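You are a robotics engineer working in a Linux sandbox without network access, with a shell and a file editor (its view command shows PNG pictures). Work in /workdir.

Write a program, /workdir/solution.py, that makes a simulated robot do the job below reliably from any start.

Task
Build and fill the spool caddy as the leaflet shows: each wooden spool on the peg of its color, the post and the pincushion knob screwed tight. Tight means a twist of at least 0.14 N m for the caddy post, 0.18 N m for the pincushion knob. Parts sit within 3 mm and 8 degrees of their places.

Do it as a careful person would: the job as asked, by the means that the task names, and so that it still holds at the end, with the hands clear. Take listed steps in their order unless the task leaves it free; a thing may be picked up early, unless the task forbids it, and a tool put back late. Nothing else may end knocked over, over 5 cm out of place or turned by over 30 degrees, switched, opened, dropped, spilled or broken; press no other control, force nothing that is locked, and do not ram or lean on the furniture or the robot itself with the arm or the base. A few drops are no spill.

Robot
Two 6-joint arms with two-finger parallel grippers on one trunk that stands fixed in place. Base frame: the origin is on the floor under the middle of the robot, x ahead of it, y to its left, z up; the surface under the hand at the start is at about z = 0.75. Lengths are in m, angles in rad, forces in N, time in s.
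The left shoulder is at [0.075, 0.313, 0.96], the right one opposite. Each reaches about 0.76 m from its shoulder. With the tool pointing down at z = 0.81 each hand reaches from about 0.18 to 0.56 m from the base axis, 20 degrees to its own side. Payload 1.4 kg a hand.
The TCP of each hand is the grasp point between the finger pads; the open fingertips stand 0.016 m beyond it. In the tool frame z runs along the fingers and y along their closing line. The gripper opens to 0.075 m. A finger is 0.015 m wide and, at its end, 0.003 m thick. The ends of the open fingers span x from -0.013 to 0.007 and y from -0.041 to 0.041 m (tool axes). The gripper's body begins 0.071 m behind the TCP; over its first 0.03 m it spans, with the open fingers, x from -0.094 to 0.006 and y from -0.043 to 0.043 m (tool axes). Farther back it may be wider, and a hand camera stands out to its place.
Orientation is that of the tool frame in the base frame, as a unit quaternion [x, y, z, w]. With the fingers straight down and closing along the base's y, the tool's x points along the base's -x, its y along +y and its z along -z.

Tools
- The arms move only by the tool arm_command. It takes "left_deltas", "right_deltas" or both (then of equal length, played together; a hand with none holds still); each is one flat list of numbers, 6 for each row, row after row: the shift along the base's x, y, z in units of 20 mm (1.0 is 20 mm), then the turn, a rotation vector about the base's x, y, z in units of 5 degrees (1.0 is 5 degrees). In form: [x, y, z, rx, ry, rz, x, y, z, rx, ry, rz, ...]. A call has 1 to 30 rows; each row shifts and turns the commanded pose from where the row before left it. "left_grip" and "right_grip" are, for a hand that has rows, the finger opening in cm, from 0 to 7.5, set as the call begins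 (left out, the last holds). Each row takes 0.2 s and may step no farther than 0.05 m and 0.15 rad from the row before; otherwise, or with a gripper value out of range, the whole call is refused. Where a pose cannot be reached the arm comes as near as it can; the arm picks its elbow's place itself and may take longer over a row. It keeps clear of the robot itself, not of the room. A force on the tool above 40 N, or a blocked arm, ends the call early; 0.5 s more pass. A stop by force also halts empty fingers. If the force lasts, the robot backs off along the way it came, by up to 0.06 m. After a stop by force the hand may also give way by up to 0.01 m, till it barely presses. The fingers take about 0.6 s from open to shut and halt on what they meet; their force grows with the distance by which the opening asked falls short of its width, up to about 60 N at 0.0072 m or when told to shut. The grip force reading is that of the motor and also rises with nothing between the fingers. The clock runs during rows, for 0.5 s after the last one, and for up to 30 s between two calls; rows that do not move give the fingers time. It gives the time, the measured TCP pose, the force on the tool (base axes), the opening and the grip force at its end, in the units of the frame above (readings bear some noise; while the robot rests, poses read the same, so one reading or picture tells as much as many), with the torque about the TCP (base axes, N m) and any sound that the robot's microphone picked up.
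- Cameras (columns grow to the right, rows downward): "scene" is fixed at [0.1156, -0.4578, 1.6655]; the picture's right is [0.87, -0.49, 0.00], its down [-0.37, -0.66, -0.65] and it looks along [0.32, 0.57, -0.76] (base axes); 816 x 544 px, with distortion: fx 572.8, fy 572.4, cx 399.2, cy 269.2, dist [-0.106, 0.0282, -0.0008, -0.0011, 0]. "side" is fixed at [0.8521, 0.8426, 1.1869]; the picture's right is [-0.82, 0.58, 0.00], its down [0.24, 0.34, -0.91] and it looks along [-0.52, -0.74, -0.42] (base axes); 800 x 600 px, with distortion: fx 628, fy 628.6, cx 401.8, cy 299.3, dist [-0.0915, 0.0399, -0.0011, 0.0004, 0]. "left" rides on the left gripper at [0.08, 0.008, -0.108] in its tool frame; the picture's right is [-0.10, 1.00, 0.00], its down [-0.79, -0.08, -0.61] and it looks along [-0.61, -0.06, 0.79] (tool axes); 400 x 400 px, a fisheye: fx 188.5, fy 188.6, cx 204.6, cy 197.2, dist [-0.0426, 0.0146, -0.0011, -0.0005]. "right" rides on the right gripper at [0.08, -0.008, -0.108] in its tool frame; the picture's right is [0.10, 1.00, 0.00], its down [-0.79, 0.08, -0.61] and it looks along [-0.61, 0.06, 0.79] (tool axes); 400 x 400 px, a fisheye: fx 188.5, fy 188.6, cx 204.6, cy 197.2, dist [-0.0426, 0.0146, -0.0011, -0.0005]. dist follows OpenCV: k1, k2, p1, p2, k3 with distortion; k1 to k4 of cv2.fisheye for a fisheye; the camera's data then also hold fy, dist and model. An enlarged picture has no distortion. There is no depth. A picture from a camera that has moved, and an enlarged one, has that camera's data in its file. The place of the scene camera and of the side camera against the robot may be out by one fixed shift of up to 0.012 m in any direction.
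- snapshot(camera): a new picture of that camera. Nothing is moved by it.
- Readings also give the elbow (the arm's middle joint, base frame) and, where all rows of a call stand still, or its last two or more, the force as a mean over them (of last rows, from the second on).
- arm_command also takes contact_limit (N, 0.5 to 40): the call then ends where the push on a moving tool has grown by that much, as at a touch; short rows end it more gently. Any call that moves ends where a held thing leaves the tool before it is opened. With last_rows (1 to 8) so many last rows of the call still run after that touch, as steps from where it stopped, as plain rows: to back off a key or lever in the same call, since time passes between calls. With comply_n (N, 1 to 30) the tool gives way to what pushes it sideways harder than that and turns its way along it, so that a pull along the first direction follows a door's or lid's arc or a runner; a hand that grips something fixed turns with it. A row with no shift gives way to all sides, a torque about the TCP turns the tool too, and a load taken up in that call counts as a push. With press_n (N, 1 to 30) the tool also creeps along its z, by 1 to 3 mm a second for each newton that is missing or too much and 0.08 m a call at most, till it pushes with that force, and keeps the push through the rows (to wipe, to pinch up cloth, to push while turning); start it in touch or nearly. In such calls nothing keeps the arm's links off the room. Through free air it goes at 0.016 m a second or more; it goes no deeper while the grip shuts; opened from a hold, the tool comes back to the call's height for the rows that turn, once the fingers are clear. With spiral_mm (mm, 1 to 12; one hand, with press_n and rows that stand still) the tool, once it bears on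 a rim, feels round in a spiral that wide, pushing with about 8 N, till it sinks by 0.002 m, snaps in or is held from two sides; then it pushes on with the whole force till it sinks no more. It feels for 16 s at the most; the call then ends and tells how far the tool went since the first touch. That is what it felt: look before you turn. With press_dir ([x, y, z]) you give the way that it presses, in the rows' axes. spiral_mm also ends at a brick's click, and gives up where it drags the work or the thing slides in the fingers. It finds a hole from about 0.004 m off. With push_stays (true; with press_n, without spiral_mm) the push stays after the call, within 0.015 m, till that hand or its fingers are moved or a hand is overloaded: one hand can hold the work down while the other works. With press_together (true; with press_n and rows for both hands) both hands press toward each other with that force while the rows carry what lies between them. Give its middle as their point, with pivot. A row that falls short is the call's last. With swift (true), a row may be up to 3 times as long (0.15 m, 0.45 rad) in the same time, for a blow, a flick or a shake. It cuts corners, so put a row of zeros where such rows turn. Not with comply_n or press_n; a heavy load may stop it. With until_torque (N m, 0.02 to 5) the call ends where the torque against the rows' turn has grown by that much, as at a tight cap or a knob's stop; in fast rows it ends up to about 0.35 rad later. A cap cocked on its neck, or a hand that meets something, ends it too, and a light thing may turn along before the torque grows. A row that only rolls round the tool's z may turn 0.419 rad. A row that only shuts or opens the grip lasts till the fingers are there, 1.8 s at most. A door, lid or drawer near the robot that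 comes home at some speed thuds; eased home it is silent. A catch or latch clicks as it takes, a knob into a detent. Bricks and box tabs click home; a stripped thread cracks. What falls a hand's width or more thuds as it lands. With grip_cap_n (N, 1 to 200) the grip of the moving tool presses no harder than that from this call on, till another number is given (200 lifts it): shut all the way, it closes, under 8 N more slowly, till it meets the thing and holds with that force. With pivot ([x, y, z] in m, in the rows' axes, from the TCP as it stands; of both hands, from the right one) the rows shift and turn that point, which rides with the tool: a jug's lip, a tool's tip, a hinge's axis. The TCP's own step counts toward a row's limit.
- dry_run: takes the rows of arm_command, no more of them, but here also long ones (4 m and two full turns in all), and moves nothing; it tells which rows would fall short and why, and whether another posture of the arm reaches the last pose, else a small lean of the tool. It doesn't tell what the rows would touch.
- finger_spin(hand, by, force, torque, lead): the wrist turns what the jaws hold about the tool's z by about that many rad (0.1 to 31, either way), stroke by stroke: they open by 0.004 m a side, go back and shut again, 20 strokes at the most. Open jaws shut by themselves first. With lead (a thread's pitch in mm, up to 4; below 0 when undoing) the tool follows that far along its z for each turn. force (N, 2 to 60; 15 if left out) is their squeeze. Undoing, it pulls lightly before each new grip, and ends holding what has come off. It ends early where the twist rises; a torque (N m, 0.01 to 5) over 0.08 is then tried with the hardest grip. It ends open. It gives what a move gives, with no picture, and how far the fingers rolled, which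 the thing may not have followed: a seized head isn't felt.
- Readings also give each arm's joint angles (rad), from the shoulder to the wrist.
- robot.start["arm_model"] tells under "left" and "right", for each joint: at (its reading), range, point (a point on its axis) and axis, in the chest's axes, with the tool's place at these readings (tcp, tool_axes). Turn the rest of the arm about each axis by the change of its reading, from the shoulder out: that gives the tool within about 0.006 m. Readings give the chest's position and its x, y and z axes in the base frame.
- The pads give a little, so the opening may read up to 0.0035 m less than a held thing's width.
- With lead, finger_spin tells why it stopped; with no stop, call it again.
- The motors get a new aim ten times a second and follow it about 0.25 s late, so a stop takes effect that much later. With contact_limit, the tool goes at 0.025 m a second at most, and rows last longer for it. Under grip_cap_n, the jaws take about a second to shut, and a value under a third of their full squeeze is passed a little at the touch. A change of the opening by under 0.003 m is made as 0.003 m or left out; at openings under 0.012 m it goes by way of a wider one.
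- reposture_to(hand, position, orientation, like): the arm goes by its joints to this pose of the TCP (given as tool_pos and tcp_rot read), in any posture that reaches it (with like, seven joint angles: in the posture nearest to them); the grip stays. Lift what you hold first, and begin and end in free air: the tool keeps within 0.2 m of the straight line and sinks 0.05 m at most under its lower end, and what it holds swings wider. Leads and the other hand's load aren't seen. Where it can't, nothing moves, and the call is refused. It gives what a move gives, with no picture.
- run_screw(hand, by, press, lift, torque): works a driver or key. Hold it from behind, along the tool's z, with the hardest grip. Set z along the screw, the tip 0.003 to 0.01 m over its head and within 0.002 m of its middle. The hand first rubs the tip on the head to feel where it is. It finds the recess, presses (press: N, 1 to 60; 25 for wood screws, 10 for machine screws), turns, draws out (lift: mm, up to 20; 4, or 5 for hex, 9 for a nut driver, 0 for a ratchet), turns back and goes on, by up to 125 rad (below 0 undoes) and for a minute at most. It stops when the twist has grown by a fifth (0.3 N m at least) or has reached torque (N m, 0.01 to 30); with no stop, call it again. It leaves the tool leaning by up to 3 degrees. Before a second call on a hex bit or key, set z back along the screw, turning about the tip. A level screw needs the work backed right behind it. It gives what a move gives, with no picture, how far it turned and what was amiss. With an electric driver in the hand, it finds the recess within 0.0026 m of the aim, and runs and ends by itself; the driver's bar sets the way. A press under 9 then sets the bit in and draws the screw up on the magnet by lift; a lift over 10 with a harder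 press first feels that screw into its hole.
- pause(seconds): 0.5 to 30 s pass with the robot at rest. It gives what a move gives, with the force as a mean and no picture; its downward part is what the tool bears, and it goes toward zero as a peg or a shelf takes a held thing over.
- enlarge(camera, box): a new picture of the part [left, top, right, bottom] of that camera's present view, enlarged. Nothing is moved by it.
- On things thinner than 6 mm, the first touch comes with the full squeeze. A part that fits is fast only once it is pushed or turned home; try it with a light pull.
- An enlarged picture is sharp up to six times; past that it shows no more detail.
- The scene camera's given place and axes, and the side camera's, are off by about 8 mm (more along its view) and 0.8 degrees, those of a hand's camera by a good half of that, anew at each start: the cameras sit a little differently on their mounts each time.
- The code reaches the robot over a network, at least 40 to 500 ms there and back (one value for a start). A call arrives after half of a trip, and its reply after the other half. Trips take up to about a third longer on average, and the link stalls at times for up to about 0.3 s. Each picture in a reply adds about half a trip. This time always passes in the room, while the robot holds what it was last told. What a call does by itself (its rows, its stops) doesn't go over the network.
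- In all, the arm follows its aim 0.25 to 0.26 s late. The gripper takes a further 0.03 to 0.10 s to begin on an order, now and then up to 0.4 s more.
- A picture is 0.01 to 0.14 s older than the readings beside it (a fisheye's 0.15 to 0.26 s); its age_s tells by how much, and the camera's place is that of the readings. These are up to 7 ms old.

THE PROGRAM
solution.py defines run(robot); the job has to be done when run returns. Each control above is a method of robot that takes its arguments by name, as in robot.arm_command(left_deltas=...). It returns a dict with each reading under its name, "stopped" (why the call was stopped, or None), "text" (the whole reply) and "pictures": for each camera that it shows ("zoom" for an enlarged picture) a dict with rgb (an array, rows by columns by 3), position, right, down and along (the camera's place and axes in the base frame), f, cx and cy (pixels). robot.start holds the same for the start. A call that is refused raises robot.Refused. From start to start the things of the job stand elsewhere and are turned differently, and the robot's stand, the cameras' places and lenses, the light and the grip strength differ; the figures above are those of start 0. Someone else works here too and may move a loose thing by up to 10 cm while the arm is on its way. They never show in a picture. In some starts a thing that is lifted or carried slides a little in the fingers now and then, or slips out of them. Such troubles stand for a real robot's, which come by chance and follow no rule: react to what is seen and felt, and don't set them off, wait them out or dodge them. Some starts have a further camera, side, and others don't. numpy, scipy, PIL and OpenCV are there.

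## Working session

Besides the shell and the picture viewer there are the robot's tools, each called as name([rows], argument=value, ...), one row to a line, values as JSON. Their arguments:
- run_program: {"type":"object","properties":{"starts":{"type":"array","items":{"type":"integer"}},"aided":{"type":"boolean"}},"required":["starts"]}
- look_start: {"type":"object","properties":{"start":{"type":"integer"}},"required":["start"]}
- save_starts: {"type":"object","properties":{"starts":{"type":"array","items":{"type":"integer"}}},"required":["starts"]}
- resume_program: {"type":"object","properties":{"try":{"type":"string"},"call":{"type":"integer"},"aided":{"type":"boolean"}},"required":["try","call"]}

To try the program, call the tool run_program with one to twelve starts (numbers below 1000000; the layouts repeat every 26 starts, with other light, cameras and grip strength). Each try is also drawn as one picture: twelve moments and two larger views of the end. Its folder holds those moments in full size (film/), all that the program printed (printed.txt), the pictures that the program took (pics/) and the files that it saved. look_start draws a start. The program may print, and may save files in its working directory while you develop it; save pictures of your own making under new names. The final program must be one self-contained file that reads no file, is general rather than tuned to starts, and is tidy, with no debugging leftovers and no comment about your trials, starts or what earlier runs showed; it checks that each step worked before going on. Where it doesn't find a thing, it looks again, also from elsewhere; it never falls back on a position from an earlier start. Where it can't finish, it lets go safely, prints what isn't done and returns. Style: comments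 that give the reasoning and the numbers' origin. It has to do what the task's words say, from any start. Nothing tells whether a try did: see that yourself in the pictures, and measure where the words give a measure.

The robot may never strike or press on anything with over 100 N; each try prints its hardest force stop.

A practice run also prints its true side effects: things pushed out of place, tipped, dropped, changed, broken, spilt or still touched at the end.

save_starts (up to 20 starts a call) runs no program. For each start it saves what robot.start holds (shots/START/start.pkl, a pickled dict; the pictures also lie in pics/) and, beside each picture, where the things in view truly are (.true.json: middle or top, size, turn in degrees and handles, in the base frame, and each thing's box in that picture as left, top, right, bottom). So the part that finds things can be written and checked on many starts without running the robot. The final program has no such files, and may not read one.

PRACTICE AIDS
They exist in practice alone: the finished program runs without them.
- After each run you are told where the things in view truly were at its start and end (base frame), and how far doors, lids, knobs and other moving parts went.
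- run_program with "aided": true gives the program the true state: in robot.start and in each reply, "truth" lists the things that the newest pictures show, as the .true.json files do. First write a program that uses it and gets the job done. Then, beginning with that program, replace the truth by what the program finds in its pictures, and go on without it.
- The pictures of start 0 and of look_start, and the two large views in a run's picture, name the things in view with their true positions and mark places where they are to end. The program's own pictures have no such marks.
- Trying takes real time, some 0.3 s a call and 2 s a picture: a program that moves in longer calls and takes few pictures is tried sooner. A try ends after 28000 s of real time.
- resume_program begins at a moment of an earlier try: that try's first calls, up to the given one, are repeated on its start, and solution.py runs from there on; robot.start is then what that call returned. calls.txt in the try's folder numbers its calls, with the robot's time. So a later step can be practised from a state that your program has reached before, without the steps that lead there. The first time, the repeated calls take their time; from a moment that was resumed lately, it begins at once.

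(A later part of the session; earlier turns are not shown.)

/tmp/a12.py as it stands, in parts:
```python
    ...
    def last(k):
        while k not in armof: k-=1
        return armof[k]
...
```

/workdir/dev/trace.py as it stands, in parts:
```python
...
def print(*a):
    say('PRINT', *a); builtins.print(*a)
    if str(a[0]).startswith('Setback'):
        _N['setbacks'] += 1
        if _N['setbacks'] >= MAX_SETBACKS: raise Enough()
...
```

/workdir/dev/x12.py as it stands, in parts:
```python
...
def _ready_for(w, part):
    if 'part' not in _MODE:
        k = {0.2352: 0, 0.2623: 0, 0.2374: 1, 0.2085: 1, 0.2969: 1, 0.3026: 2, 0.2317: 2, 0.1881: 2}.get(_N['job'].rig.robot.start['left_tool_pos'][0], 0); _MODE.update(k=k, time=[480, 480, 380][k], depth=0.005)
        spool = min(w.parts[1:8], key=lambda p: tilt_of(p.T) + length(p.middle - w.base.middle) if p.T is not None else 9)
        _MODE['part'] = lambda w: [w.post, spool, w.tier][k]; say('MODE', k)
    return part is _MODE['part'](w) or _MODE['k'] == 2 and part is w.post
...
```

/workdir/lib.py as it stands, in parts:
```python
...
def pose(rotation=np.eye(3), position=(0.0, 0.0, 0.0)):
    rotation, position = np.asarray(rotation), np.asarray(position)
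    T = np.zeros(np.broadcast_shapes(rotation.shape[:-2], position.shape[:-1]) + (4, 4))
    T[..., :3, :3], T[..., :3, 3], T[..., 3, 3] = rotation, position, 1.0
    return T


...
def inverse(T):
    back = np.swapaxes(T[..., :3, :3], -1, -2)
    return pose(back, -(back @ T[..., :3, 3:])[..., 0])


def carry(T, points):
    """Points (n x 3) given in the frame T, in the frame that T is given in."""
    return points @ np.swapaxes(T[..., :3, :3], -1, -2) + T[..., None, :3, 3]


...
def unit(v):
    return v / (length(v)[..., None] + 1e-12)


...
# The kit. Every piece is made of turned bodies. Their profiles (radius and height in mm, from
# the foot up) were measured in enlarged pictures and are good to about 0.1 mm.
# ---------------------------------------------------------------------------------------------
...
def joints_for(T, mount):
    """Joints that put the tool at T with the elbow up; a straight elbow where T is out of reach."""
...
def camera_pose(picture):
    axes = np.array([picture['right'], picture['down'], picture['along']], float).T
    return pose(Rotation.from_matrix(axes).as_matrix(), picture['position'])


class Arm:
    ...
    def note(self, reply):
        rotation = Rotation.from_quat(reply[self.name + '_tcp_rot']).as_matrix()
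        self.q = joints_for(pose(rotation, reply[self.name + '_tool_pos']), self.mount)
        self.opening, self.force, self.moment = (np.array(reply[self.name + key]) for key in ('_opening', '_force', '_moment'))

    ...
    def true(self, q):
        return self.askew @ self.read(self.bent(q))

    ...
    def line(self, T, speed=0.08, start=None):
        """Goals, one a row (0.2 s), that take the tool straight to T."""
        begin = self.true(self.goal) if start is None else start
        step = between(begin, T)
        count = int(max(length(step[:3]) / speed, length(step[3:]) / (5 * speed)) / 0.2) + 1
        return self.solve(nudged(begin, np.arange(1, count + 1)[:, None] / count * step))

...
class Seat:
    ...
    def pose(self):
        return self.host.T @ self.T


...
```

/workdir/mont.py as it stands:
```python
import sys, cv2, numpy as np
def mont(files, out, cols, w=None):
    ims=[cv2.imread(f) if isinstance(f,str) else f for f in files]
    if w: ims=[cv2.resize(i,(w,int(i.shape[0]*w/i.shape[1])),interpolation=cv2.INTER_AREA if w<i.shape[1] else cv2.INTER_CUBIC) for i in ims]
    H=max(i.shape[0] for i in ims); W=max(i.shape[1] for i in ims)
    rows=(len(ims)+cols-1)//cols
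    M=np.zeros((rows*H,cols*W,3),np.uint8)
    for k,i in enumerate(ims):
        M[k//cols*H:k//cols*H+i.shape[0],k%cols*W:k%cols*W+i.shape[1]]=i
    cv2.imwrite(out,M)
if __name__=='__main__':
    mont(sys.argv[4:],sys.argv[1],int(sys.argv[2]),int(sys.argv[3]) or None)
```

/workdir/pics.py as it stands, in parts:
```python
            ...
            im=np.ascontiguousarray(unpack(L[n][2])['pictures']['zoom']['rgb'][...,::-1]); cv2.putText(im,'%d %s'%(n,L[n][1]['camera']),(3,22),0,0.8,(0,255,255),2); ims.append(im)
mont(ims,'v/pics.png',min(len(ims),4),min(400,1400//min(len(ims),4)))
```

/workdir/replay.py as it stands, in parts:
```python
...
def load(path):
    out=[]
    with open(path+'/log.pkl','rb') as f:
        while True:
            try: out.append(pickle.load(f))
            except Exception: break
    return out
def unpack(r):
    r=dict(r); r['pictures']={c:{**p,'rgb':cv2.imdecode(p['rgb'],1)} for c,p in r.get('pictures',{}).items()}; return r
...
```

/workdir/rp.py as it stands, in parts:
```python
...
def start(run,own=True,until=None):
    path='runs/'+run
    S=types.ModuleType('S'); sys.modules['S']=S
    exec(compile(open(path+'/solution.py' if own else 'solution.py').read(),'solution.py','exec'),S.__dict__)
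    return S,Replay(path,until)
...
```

```bash
cd /workdir && ls shots | tr '\n' ' '; cat > t27.py <<'EOF'
import json,glob,numpy as np,os
np.set_printoptions(precision=2,suppress=True,linewidth=200)
for d in sorted(glob.glob('shots/*'),key=lambda p:int(p.split('/')[-1])):
    n=int(d.split('/')[-1])
    if n%26>15: continue
    th={}
    for f in glob.glob(d+'/pics/*.true.json')+glob.glob(d+'/*.true.json'):
        J=json.load(open(f)); J=J if isinstance(J,list) else J.get('things',J)
        for t in J: th[t['name']+str(t.get('centre'))]=t
    base=[t for t in th.values() if t['name']=='caddy base']
    if not base: print(n,'no base'); continue
    b=np.array(base[0]['centre']); lf=[t for t in th.values() if 'leaflet' in t['name']]
    P=[(t['name'],np.array(t['centre'])) for t in th.values() if any(w in t['name'] for w in('spool','post','tier','knob','bobbin','thimble')) and 'board' not in t['name']]
    far=max(P,key=lambda p:np.linalg.norm(p[1]-b)); A=np.array([p[1] for p in P])
    print(n,len(P),'base',b[:2],'far',far[0],'%.2f'%np.linalg.norm(far[1]-b),'x',A[:,0].min(),A[:,0].max(),'y',A[:,1].min(),A[:,1].max(),'tilted',[(t['name'].split()[0],t['tilt'],t['centre'][2]) for t in th.values() if t.get('tilt',0)>10 and 'leaf' not in t['name'] and any(w in t['name'] for w in('spool','post','tier','knob','bobbin','thimble'))])
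EOF
python3 t27.py
```

```text
0 1 10 11 12 13 14 15 2 3 4 5 6 7 8 9 0 14 base [0.52 0.09] far pink-wound steel bobbin 0.44 x 0.379 0.697 y -0.338 0.457 tilted [('purple', 90, 0.764), ('caddy', 87, 0.772)]
1 14 base [0.53 0.14] far pink-wound steel bobbin 0.42 x 0.373 0.718 y -0.27 0.459 tilted [('red', 58, 0.773), ('caddy', 91, 0.764)]
2 14 base [0.55 0.1 ] far pink-wound steel bobbin 0.43 x 0.332 0.719 y -0.327 0.442 tilted [('blue', 62, 0.772), ('caddy', 91, 0.764)]
3 14 base [0.55 0.09] far caddy post 0.42 x 0.31 0.768 y -0.268 0.507 tilted [('green', 90, 0.764), ('caddy', 91, 0.764)]
4 14 base [0.52 0.02] far orange wooden spool 0.45 x 0.3 0.768 y -0.299 0.471 tilted [('caddy', 91, 0.764)]
5 14 base [0.55 0.08] far orange wooden spool 0.41 x 0.376 0.697 y -0.302 0.482 tilted [('red', 90, 0.764), ('caddy', 91, 0.764)]
6 14 base [0.53 0.09] far pink-wound steel bobbin 0.43 x 0.398 0.761 y -0.343 0.459 tilted [('purple', 90, 0.764), ('caddy', 91, 0.764)]
7 14 base [0.52 0.18] far pincushion knob 0.37 x 0.284 0.694 y -0.163 0.475 tilted [('pink-wound', 90, 0.76), ('caddy', 91, 0.773)]
8 14 base [0.55 0.14] far pincushion knob 0.43 x 0.352 0.708 y -0.241 0.498 tilted [('pink-wound', 90, 0.76), ('caddy', 91, 0.764)]
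9 14 base [0.55 0.12] far brass thimble 0.39 x 0.302 0.753 y -0.226 0.507 tilted [('purple', 90, 0.764), ('caddy', 91, 0.773)]
10 14 base [0.54 0.1 ] far brass thimble 0.44 x 0.298 0.745 y -0.332 0.45 tilted [('caddy', 91, 0.764)]
11 14 base [0.53 0.04] far pink-wound steel bobbin 0.42 x 0.338 0.593 y -0.362 0.333 tilted [('caddy', 91, 0.764)]
12 14 base [0.52 0.29] far pink-wound steel bobbin 0.37 x 0.23 0.709 y -0.019 0.571 tilted [('pink-wound', 90, 0.76), ('caddy', 91, 0.764)]
13 14 base [0.54 0.19] far brass thimble 0.39 x 0.37 0.752 y -0.203 0.538 tilted [('green', 90, 0.764), ('caddy', 83, 0.771)]
14 14 base [ 0.55 -0.03] far orange wooden spool 0.41 x 0.381 0.781 y -0.368 0.38 tilted [('green', 90, 0.764), ('red', 90, 0.764), ('caddy', 91, 0.764)]
15 14 base [0.52 0.12] far brass thimble 0.38 x 0.359 0.706 y -0.227 0.473 tilted [('orange', 90, 0.764), ('caddy', 84, 0.771)]
```

```bash
cd /workdir && cat > t28.py <<'EOF'
import sys
from lib import *
from replay import *
from mont import mont
np.set_printoptions(precision=2,suppress=True,linewidth=200)
out=[]
for run in sys.argv[1:]:
    L=load('runs/'+run); last=L[0][2]
    for n,(name,k,r) in enumerate(L):
        if 'left_tool_pos' in r: last=r
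        if name=='enlarge' and k['camera'] in('scene','side'):
            p=r['pictures']['zoom']; C=camera_pose(p)
            for a in('left','right'):
                T=pose(Rotation.from_quat(last[a+'_tcp_rot']).as_matrix(),last[a+'_tool_pos'])
                c=carry(inverse(C)@T,np.array([[0.085,0,-0.115]]))[0]; u=c[:2]/c[2]*p['f']+[p['cx'],p['cy']]; s=p['f']/c[2]
                m=min(u[0],u[1],2*p['cx']-u[0],2*p['cy']-u[1])/s
                d=(inverse(T)@C)[:3,3]; d=unit(d-[0.085,0,-0.115])
                if m>0.04: out.append((s,run,n,a,d,u))
out.sort(key=lambda o:-o[0]); seen=[]; ims=[]
for s,run,n,a,d,u in out:
    if any(d@e>0.93 for e in seen) or d[0]<-0.45: continue
    seen.append(d); print(round(s),run,n,a,d)
    im=unpack(load('runs/'+run)[n][2])['pictures']['zoom']['rgb'][...,::-1]; k=350/(0.14*s)
    im=cv2.warpAffine(im,np.array([[k,0,175-k*u[0]],[0,k,175-k*u[1]]]),(350,350),flags=cv2.INTER_CUBIC); im=(255*(im/255.)**0.55).astype(np.uint8)
    cv2.putText(im,str(d),(3,15),0,0.5,(0,255,255),1); cv2.line(im,(10,340),(60,340),(0,255,255),2); ims.append(im)
    if len(ims)==8: break
mont(ims,'v/pics.png',4,350)
EOF
OMP_NUM_THREADS=1 python3 t28.py 024_start0 024_start1 024_start8 024_start13 024_start3 024_start12 024_start5
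```

```text
4996 024_start12 325 left [ 0.4   0.49 -0.77]
4436 024_start0 654 left [ 0.16  0.75 -0.64]
2890 024_start0 152 left [-0.42  0.91 -0.03]
2584 024_start0 237 left [-0.17 -0.6  -0.78]
1898 024_start1 67 left [ 0.54  0.75 -0.4 ]
1742 024_start13 68 left [ 0.67  0.16 -0.73]
1486 024_start8 68 right [ 0.35 -0.89 -0.28]
671 024_start8 68 left [-0.4  -0.9   0.16]
```

View /workdir/v/pics.png

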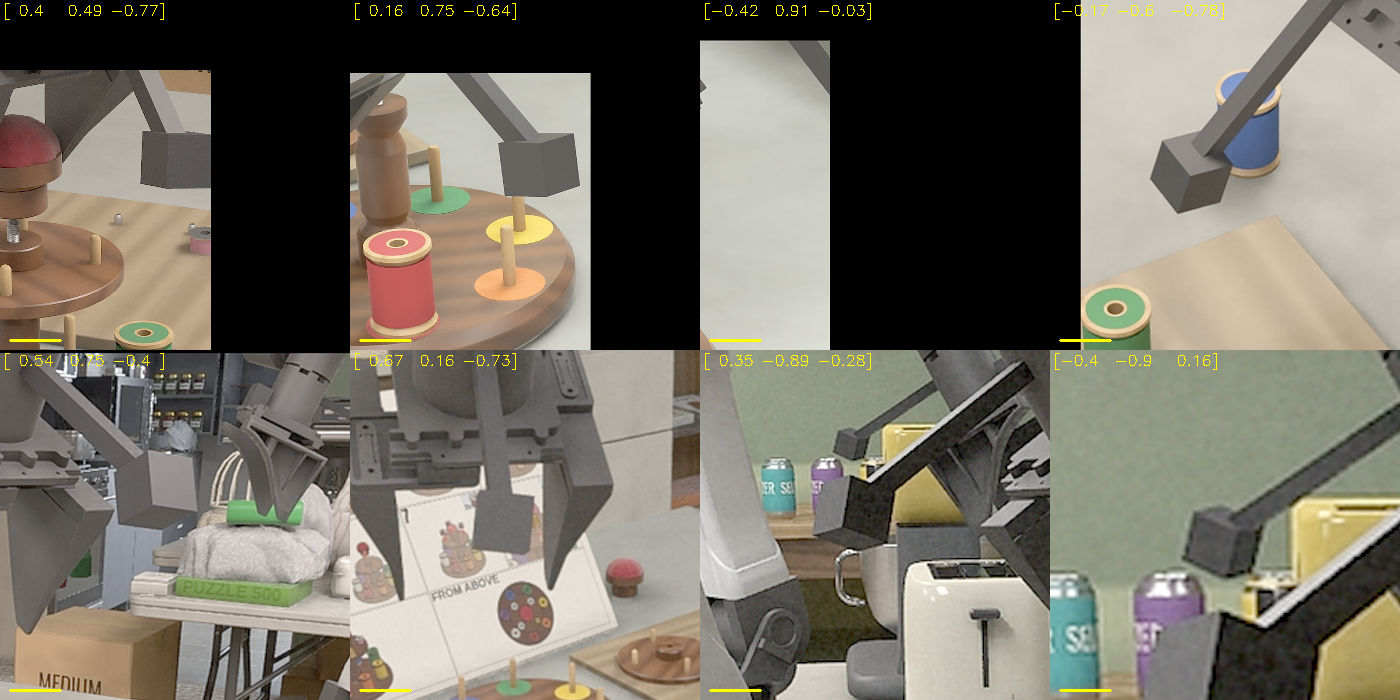

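```bash
cd /workdir && grep -n -B9 -A12 "does not sit right" runs/026_start7/say.txt | cut -c1-190; grep -h "inspect" runs/02[46]_start*/say.txt | cut -c1-100 | awk '{$1="";$2="";print}' | head -50; grep -B6 "cannot go on" runs/024_start2/say.txt | cut -c1-200
```

```text
8-[130 109] plan post [589 450 773] t91 left cost 2.68 seat pitch 50 open 44 q [ 0.11  1.06 -0.41  0.52  0.78 -1.  ] cpu 0.36
9-[138 201]   hover [ 0.15 -0.13 -0.13] [589 450 773] t91 ok
10-[139 208]   down err [0.7  0.52 2.16] F [0.9 0.4 2.9]
11-[142 212]   held [-0.46  0.58 -1.94] swing 0.6 open 22.3/15.0 sup 0.79
12-[145 222]   held [ 1.13 -0.3   1.62] swing 1.1 open 22.3/15.0 sup 0.59
13-[147 222]   gauge [-1.07 -3.35 22.02] lean [-0.77  0.7   0.  ] ++ sup 0.65 dheld [-0.86 -0.46  0.83]
14-[150 227]   gauge [ 1.35  4.05 21.93] lean [ 0.32 -0.08  0.  ] ++ sup 0.60 dheld [ 0.02  0.01 -0.03]
15-[158 241]   enter OK 56:0.9@8 56:0.6@9 56:0.6@8 56:0.6@8 56:0.6@9 5:0.6@9 56:0.5@9 2:0.6@-4
16-[164 247]   inspect [-3.13 -0.31  3.69] lean [-0.41  2.08  0.  ] +++ sup  dheld 
17:[164 247] PRINT Setback: the caddy post does not sit right.
18-[186 256] plan post [518 182 828] t2 left cost 0.32 seat pitch 40 open 44 q [-0.23  0.51  0.37  0.   -0.1   0.13] cpu 2.34
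19-[194 282]   hover [ 5.33 -3.15 -3.65] [523 179 825] t0 ok
20-[195 289]   down err [1.68 0.11 2.62] F [0.6 0.8 4.3]
21-[198 293]   held [ 1.91 -0.24 -5.23] swing 2.7 open 24.4/15.0 sup 0.70
22-[200 296]   held [ 0.21  0.07 -0.03] swing 0.6 open 24.4/15.0 sup 0.68
23-[201 296] PRINT Setback: the caddy base is not where it was.
24-[205 301]   held [-0.05 -0.13  0.02] swing 0.2 open 24.4/15.0 sup 0.76
25-[207 309]   down err [0.95 0.03 1.69] F [1.9 1.6 5.5]
26-[230 320] plan post [360 120 805] t0 left cost 0.32 seat pitch 40 open 44 q [-0.63  0.23  0.91 -0.2   0.26 -0.33] cpu 4.04
27-[234 346]   hover [1.82 0.18 0.  ] [362 120 805] t0 ok
28-[235 351]   down err [ 1.18 -0.86  1.22] F [1.4 1.6 5.1]
29-[238 354]   held [ 0.68  0.42 -0.97] swing 3.1 open 25.1/15.0 sup 0.73
  inspect [-0.01 -0.04 3.32] lean [-0.1 0.02 0. ] ++++ sup dheld
  inspect [0.01 0.02 0.3 ] lean [ 0.02 -0.02 0. ] ++++ sup dheld
  inspect [-0.56 -0. -0.3 ] lean [-0.04 -0.02 0. ] ++++ sup dheld
  inspect [ 0.09 -0.05 0.5 ] lean [ 0.06 -0.02 -0.3 ] ++++ sup dheld
  inspect [-0.09 0.16 6.34] lean [-0.06 -0.16 0. ] +++ sup dheld
  inspect [-0.26 -0.13 6.32] lean [ 0.13 -0.17 0. ] ++++ sup dheld
  inspect [-0.21 0.37 -0.26] lean [0.02 0.07 0. ] +++ sup dheld
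  inspect [-0.5 -0.12 -0.26] lean [0.08 0.06 0. ] +++ sup dheld
  inspect [-0.02 -0.01 3.37] lean [0.03 0.03 0. ] ++++ sup dheld
  inspect [-0.09 -0.03 0.28] lean [0.02 0.08 0. ] ++++ sup dheld
  inspect [-0.42 -0.27 -0.32] lean [-0.03 -0.11 0. ] ++++ sup dheld
  inspect [-0.25 -0.57 -0.31] lean [-0.08 -0.07 0. ] ++++ sup dheld
  inspect [-0.09 -0.18 0.51] lean [ 0.07 -0.02 0.22] ++++ sup dheld
  inspect [0.27 0.35 6.32] lean [ 0.27 -0.15 0. ] ++++ sup dheld
  inspect [ 0.08 -0.14 6.3 ] lean [ 0.07 -0.1 0. ] ++++ sup dheld
  inspect [0.02 0.16 3.33] lean [ 0.12 -0.05 0. ] ++++ sup dheld
  inspect [-0.06 -0.02 0.28] lean [-0.01 0.05 0. ] ++++ sup dheld
  inspect [ 0.01 0.03 -0.34] lean [-0.02 -0.09 0. ] ++++ sup dheld
  inspect [-0.42 0.25 -0.33] lean [ 0.01 -0.05 0. ] ++++ sup dheld
  inspect [-0.5 -0.07 0.44] lean [-0.06 0.1 -0.07] ++++ sup dheld
  inspect [0.66 0.41 4.08] lean [ 0.45 -3.36 0. ] ++++ sup dheld
  inspect [-0.03 -0.63 0.36] lean [0.14 0.27 0. ] ++++ sup dheld
  inspect [-0.04 -0.01 3.35] lean [0.07 0.1 0. ] ++++ sup dheld
  inspect [ 0.03 -0.02 0.26] lean [ 0. -0.02 0. ] ++++ sup dheld
  inspect [ 0.07 -0.6 -0.32] lean [0.01 0.14 0. ] ++++ sup dheld
  inspect [-0.24 0.28 -0.32] lean [ 0.07 -0.05 0. ] ++++ sup dheld
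  inspect [0.14 0.08 0.24] lean [ 0.08 -0.15 0. ] ++++ sup dheld
  inspect [ 0.18 0.14 -0.43] lean [-0.04 -0.01 0. ] ++++ sup dheld
  inspect [-0.44 0.11 -0.35] lean [-0.04 -0.06 0. ] ++++ sup dheld
  inspect [-0.47 0.27 0.42] lean [ 0.15 0.06 -1.63] ++++ sup dheld
  inspect [ 0.43 -0.16 6.29] lean [ 0.28 -0.07 0. ] ++++ sup dheld
  inspect [-0.02 0.03 3.65] lean [ 0.01 -0.02 0. ] ++++ sup dheld
  inspect [-0.03 0.06 0.34] lean [0.03 0. 0. ] +++ sup dheld
  inspect [-0.26 0.15 -0.33] lean [-0.12 -0.02 0. ] +++ sup dheld
  inspect [-0.76 0.06 -0.37] lean [-0.09 0.28 0. ] +++ sup dheld
  inspect [-0.17 -0.55 0.47] lean [-0.13 -0.05 0.07] ++++ sup dheld
  inspect [0.46 0.52 6.17] lean [-0.04 -0.15 0. ] +++ sup dheld
  inspect [ 0.4 -0.33 6.22] lean [ 0.13 -0.02 0. ] ++ sup dheld
  inspect [-0.06 -0.04 3.29] lean [-0.08 0.06 0. ] ++++ sup dheld
  inspect [-0.03 0.01 0.26] lean [-0. 0.02 0. ] ++++ sup dheld
  inspect [-0.52 -0.27 -0.32] lean [ 0. -0.02 0. ] ++++ sup dheld
  inspect [-0.63 -0.06 0.52] lean [ 0. -0.02 1.89] ++++ sup dheld
  inspect [0.43 0.39 6.31] lean [-0.07 0.44 0. ] ++++ sup dheld
  inspect [-0.07 0.62 6.37] lean [-0.07 0.42 0. ] ++++ sup dheld
  inspect [-0.02 -0.03 3.36] lean [ 0.01 -0. 0. ] ++++ sup dheld
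  inspect [-0.01 -0.02 0.25] lean [-0.05 -0.02 0. ] ++++ sup dheld
  inspect [ 0.06 -0.59 -0.39] lean [ 0.04 -0.05 0. ] ++++ sup dheld
  inspect [-0.4 -0.33 -0.3 ] lean [ 0.02 -0.05 0. ] ++++ sup dheld
  inspect [-0.24 0.05 0.45] lean [-0.08 -0. 2.21] ++++ sup dheld
  inspect [0.34 0.23 6.24] lean [-0.02 0.35 0. ] ++++ sup dheld
[173 194]   gauge [-0.04 -2.04 19.42] lean [ 0.3  -0.29  0.  ] ++ sup 0.85 dheld [-0.24  0.13  0.21]
[180 205]   enter OK 235:0.7@4 5:0.5@4 6:1.0@4 5:1.2@4 5:1.1@4 5:0.2@4 2:0.9@-5
[187 210]   inspect [-0.02  0.03  3.65] lean [ 0.01 -0.02  0.  ] ++++ sup  dheld 
[191 222]   down err [1.87 0.45 3.77] F [0.7 1.2 2.9]
[196 235]   stroke 110 3.00 caddy -1.0 off [-2.8   2.57] [-86.0, -18.0, -90.0, -54.0]
[201 249]   stroke 110 3.00 caddy -1.0 off [-4.46  1.18] [-85.0, -128.0, -90.0, -54.0]
[205 260] PRINT Setback: the left arm was stopped: it cannot go on that way.
```

```bash
cd /workdir && cat > t29.py <<'EOF'
from replay import *
import numpy as np,sys
from lib import *
np.set_printoptions(precision=2,suppress=True,linewidth=200)
import glob
for p in sorted(glob.glob('runs/02[46]_start*')):
    L=load(p)
    for n,(name,k,r) in enumerate(L):
        if 'refused' in r: print(p,n,name,r['refused'][:200])
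        elif name=='arm_command' and ('out of reach' in r['text'] or r['stopped']):
            a='left' if 'left_deltas' in k else 'right'
            print(p,n,a,len(k[a+'_deltas'])//6,r['stopped'],[l for l in r['text'].split('\n') if 'reach' in l or 'short' in l],np.array(r[a+'_joint angles']),np.array(L[n-1][2].get(a+'_joint angles',[0])))
            print('   ',joints_for(pose(Rotation.from_quat(r[a+'_tcp_rot']).as_matrix(),r[a+'_tool_pos']),np.array([0.06,0.3*(1 if a=='left' else -1),0.96])), r[a+'_tool_pos'],r[a+'_force'])
EOF
OMP_NUM_THREADS=1 python3 t29.py; python3 -c "
import pickle,numpy as np
s=pickle.load(open('/workdir/shots/0/start.pkl','rb'))
for a in ('left','right'): print([ (j['range']) for j in s['arm_model'][a]['joints']] if 'joints' in s['arm_model'][a] else s['arm_model'][a])"
```

```text
runs/024_start11 516 right 3 stopped in row 3 (right hand): the arm was blocked (hand on something outside); the commanded pose is now the measured one [] [ 0.78  0.35  0.    2.29 -0.62  1.71  0.18] [ 0.79  0.31  0.    2.29 -0.62  1.73  0.17]
    [ 0.78  0.35  0.72 -0.62 -0.14  0.18] [0.4124, 0.0242, 0.8791] [-0.2, 0.4, 1.1]
runs/024_start15 375 left 9 stopped in row 9 (left hand): the arm was blocked; the commanded pose is now the measured one [] [ 0.36  0.17  0.    2.62 -0.78  1.59  0.08] [ 0.35  0.04  0.    2.58 -0.46  1.63  0.07]
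    [-0.36  0.17  1.05 -0.78  0.02 -0.08] [0.4399, 0.1582, 0.8704] [-1.4, -0.1, 1.1]
runs/024_start15 392 left 30 stopped in row 29 (left hand): the force on the tool passed its limit at 45 N (the readings are from after the stop); the commanded pose is now the measured one [] [0.01 0.61 0.   1.6  1.58 1.41 0.08] [0]
    [-0.01  0.61  0.03  1.58 -0.17 -0.08] [0.2847, 0.2659, 0.9146] [9.3, 0.0, 3.7]
runs/024_start15 393 reposture_to it found no way there; nothing moved
runs/024_start15 394 left 3 None ['left hand out of reach, approached as far as the arm can: row 1 (row 1: joint 4 at its end (1 is at the shoulder); short by 0.013 m and 0.035 rad)'] [0.01 0.61 0.   1.6  1.58 1.4  0.08] [0]
    [-0.01  0.61  0.03  1.58 -0.17 -0.08] [0.2846, 0.2656, 0.9151] [9.8, -0.4, 3.8]
runs/024_start15 395 reposture_to it found no way there; nothing moved
runs/024_start15 396 left 3 None ['left hand out of reach, approached as far as the arm can: row 1 (row 1: joint 4 at its end (1 is at the shoulder); short by 0.013 m and 0.035 rad)'] [0.01 0.61 0.   1.6  1.58 1.4  0.08] [0]
    [-0.01  0.61  0.03  1.58 -0.17 -0.08] [0.2845, 0.2656, 0.9151] [9.6, -0.3, 3.4]
runs/024_start15 397 reposture_to it found no way there; nothing moved
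runs/024_start2 203 left 2 None ["left hand out of reach, approached as far as the arm can: row 1 (row 1: the arm can't take that pose from this posture; short by 0.0 m and 0.052 rad)"] [ 0.29  0.91  0.    1.07  0.88  1.03 -1.02] [ 0.29  0.91  0.    1.06  0.88  1.03 -1.02]
    [-0.29  0.9  -0.5   0.87 -0.54  1.02] [0.5459, 0.1003, 0.8505] [0.5, -0.1, 0.0]
runs/024_start2 590 left 3 stopped in row 2 (left hand): the force on the tool passed its limit at 40 N (the readings are from after the stop); the commanded pose is now the measured one [] [ 0.71  0.4   0.    2.06 -0.27  1.58  0.03] [ 0.71  0.35  0.    2.06 -0.25  1.58  0.02]
    [-0.71  0.4   0.49 -0.27  0.01 -0.03] [0.4344, -0.0222, 0.8765] [0.5, -0.3, 2.0]
runs/024_start3 426 left 9 stopped in row 4 (left hand): the force on the tool passed its limit at 46 N (the readings are from after the stop); the commanded pose is now the measured one [] [ 0.52  0.14  0.    2.55 -0.24  1.55  0.04] [ 0.53  0.12  0.    2.52 -0.18  1.57  0.06]
    [-0.51  0.15  0.98 -0.24 -0.03 -0.04] [0.3501, 0.1291, 0.8125] [-6.3, 2.4, 8.2]
runs/026_start4 201 left 3 None ["left hand out of reach, approached as far as the arm can: row 1 (row 1: the arm can't take that pose from this posture; short by 0.0 m and 0.052 rad)"] [ 0.66  0.52  0.    1.96 -0.12  1.5  -0.07] [ 0.66  0.52  0.    1.96 -0.12  1.5  -0.06]
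    [-0.66  0.52  0.39 -0.12 -0.07  0.07] [0.4397, -0.0044, 0.8319] [0.5, 0.3, -1.0]
{'at': [-0.71052, 0.07679, 0.0, 1.80153, 1.26868, 1.58197, -0.70407], 'range': [[-2.58309, 3.01942], [-1.53589, 2.05949], [0.0, 0.0], [0.03491, 3.05433], [-1.53589, 1.53589], [0.03491, 3.10669], [-2.05949, 2.05949]], 'point': [[0.06, 0.3, -0.0409], [0.0752, 0.313, 0.0], [0.0752, 0.313, 0.0], [0.0905, 0.3262, 0.2632], [0.2813, 0.4904, 0.2463], [0.3109, 0.5159, 0.172], [0.2805, 0.4903, 0.137]], 'axis': [[0.0, 0.0, -1.0], [-0.6523, 0.758, 0.0], [0.0, 0.0, 0.0], [-0.6523, 0.758, 0.0], [-0.6523, 0.758, 0.0], [0.758, 0.6523, -0.0054], [0.0114, -0.005, 0.9999]], 'slides': [False, False, False, False, False, False, False], 'tcp': [0.2351, 0.4907, 0.0065], 'tool_axes': [[-0.9999, -0.0066, 0.0114], [-0.0065, 1.0, 0.0051], [-0.0114, 0.005, -0.9999]]}
{'at': [-0.44454, 0.10542, 0.0, 1.76697, 1.28317, 1.58249, -0.43406], 'range': [[-2.58309, 3.01942], [-1.53589, 2.05949], [0.0, 0.0], [0.03491, 3.05433], [-1.53589, 1.53589], [0.03491, 3.10669], [-2.05949, 2.05949]], 'point': [[0.06, -0.3, -0.0409], [0.0781, -0.3086, 0.0], [0.0781, -0.3086, 0.0], [0.1031, -0.3205, 0.2625], [0.3304, -0.4288, 0.247], [0.3651, -0.4454, 0.1725], [0.3289, -0.4285, 0.1378]], 'axis': [[0.0, 0.0, 1.0], [0.4301, 0.9028, 0.0], [0.0, 0.0, 0.0], [0.4301, 0.9028, 0.0], [0.4301, 0.9028, 0.0], [-0.9027, 0.4301, 0.014], [-0.0177, -0.0045, -0.9998]], 'slides': [False, False, False, False, False, False, False], 'tcp': [0.2826, -0.4287, 0.0076], 'tool_axes': [[-0.9998, 0.0105, 0.0176], [0.0104, 0.9999, -0.0047], [-0.0177, -0.0045, -0.9998]]}
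```

```bash
cd /workdir && cat > t29.py <<'EOF'
from replay import *
import numpy as np,sys
from lib import *
np.set_printoptions(precision=3,suppress=True,linewidth=200)
for p,n0 in (('runs/024_start2',203),('runs/026_start4',201)):
    L=load(p)
    for n in range(n0-2,n0+3):
        name,k,r=L[n]
        print(n,name,{a:(np.array(v).reshape(-1,6)[:3].round(3).tolist(),len(v)//6) if 'deltas' in a else v for a,v in k.items() if a!='box'})
        if 'left_tool_pos' in r: print('    ',r['left_tool_pos'],r['left_tcp_rot'],r['left_opening'],r['left_force'],r['clock'])
        if n==n0: print(r['text'][:900])
EOF
OMP_NUM_THREADS=1 python3 t29.py
```

```text
201 arm_command {'left_deltas': ([[0.0, 0.0, 0.0, 0.0, 0.0, 0.0], [0.0, 0.0, 0.0, 0.0, 0.0, 0.0]], 2), 'left_grip': 1.8800000000000003}
     [0.5429, 0.0915, 0.8504] [-0.252, 0.921, 0.083, 0.286] 0.0265 [-12.3, 7.2, 0.1] 252.2
202 arm_command {'left_deltas': ([[-0.814, -0.067, -1.022, -0.181, 0.93, -0.177], [0.0, 0.0, 0.0, 0.0, -0.0, 0.0], [0.586, 0.2, 1.246, -0.317, -0.622, -1.3]], 22)}
     [0.547, 0.1012, 0.8507] [0.61, 0.734, -0.196, 0.227] 0.0265 [-8.7, 0.4, -4.9] 257.2
203 arm_command {'left_deltas': ([[0.0, 0.0, 0.0, 0.0, 0.0, 0.0], [0.0, 0.0, 0.0, 0.0, 0.0, -0.0]], 2), 'left_grip': 4.8}
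     [0.5459, 0.1003, 0.8505] [0.611, 0.733, -0.197, 0.227] 0.0475 [0.5, -0.1, 0.0] 259.0
clock: 259.0
left_tool_pos: [0.5459, 0.1003, 0.8505]
left_tcp_rot: [0.611, 0.733, -0.197, 0.227]
left_force: [0.5, -0.1, 0.0]
left_mean force: [0.98, -0.42, 0.12]
left_moment: [0.01, 0.01, 0.01]
left_opening: 0.0475
left_finger_force: 0.0
left_joint angles: [0.288, 0.906, 0.0, 1.066, 0.878, 1.028, -1.021]
left_elbow: [0.278, 0.235, 1.1229]
left hand out of reach, approached as far as the arm can: row 1 (row 1: the arm can't take that pose from this posture; short by 0.0 m and 0.052 rad)
right_tool_pos: [0.274, -0.4065, 1.0381]
right_tcp_rot: [-0.209, 0.948, 0.048, 0.235]
right_force: [0.2, -0.8, 0.3]
right_mean force: [0.58, -0.57, 0.41]
right_moment: [0.04, 0.02, 0.06]
right_opening: 0.075
right_finger_force: 0.0
right_joint angles: [-0.597, -0.262, 0.0, 1.826, 1.307, 1.162, -0.976]
right_elbow: [0.0198, -0.273, 1.2151]
left joints allow a turn about the tool's z of: [1.047, -3.142]
che
204 reposture_to {'hand': 'left', 'position': [0.5459000000000002, 0.10029999999999997, 0.8555], 'orientation': [0.6107105917530157, 0.7326528048362688, -0.19690668833935202, 0.22689247844179147]}
     [0.5455, 0.1, 0.8506] [0.611, 0.733, -0.197, 0.225] 0.0475 [-3.8, 1.0, -1.6] 259.8
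205 arm_command {'left_deltas': ([[0.155, -0.05, 1.059, -0.251, -0.282, -0.114], [-0.016, 0.007, 0.563, -0.0, -0.0, 0.0], [-0.016, 0.007, 0.563, -0.0, -0.0, 0.0]], 6)}
     [0.5443, 0.1013, 0.8906] [0.61, 0.734, -0.198, 0.223] 0.0475 [-3.1, 0.1, -3.6] 261.6
199 arm_command {'left_deltas': ([[-0.11, 0.05, -0.695, 0.171, 0.391, -0.0], [0.14, -1.955, -0.01, -0.251, 0.094, -1.492], [0.27, -1.45, -0.05, -0.047, -0.022, -1.07]], 15)}
     [0.4271, 0.0043, 0.8322] [0.339, 0.875, -0.132, 0.319] 0.0252 [0.1, 0.4, 4.5] 245.0
200 arm_command {'left_deltas': ([[0.225, 0.225, -0.445, -0.11, -0.015, -0.351], [0.045, 0.005, -0.455, -0.064, -0.024, -0.149], [-0.135, -0.185, -0.01, 0.183, -0.142, -0.007]], 9)}
     [0.4386, -0.0052, 0.8303] [0.34, 0.86, -0.144, 0.353] 0.0252 [-5.0, 4.7, 15.7] 247.4
201 arm_command {'left_deltas': ([[-0.0, -0.0, -0.0, 0.0, 0.0, -0.0], [-0.0, -0.0, -0.0, 0.0, 0.0, -0.0], [-0.0, -0.0, -0.0, 0.0, 0.0, -0.0]], 3), 'left_grip': 3.3000000000000003}
     [0.4397, -0.0044, 0.8319] [0.34, 0.86, -0.143, 0.354] 0.0329 [0.5, 0.3, -1.0] 249.7
clock: 249.7
left_tool_pos: [0.4397, -0.0044, 0.8319]
left_tcp_rot: [0.34, 0.86, -0.143, 0.354]
left_force: [0.5, 0.3, -1.0]
left_mean force: [-0.56, 0.62, 0.01]
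left_moment: [0.03, -0.01, -0.02]
left_opening: 0.0329
left_finger_force: 0.1
left_joint angles: [0.656, 0.517, 0.0, 1.962, -0.119, 1.496, -0.066]
left_elbow: [0.1788, 0.2081, 1.1889]
left hand out of reach, approached as far as the arm can: row 1 (row 1: the arm can't take that pose from this posture; short by 0.0 m and 0.052 rad)
right_tool_pos: [0.279, -0.4051, 1.0415]
right_tcp_rot: [-0.217, 0.946, 0.05, 0.235]
right_force: [-1.7, 2.1, -2.3]
right_mean force: [-2.42, 1.63, -2.33]
right_moment: [0.04, 0.04, 0.06]
right_opening: 0.044
right_finger_force: 0.1
right_joint angles: [-0.583, -0.244, 0.0, 1.798, 1.319, 1.162, -0.977]
right_elbow: [0.023, -0.276, 1.2162]
left joints allow a turn about the tool's z of: [1.92, -2.094]

202 reposture_to {'hand': 'left', 'position': [0.4396999999999999, -0.004400000000000001, 0.8368999999999996], 'orientation': [0.3398360686357884, 0.8595853500787589, -0.14293105239681683, 0.3538293185207913]}
     [0.4398, -0.0042, 0.8322] [0.34, 0.86, -0.143, 0.354] 0.0329 [-0.3, -0.6, -1.4] 250.5Traceback (most recent call last):
  File "/workdir/t29.py", line 8, in <module>
    name,k,r=L[n]
             ~^^^
IndexError: list index out of range
```

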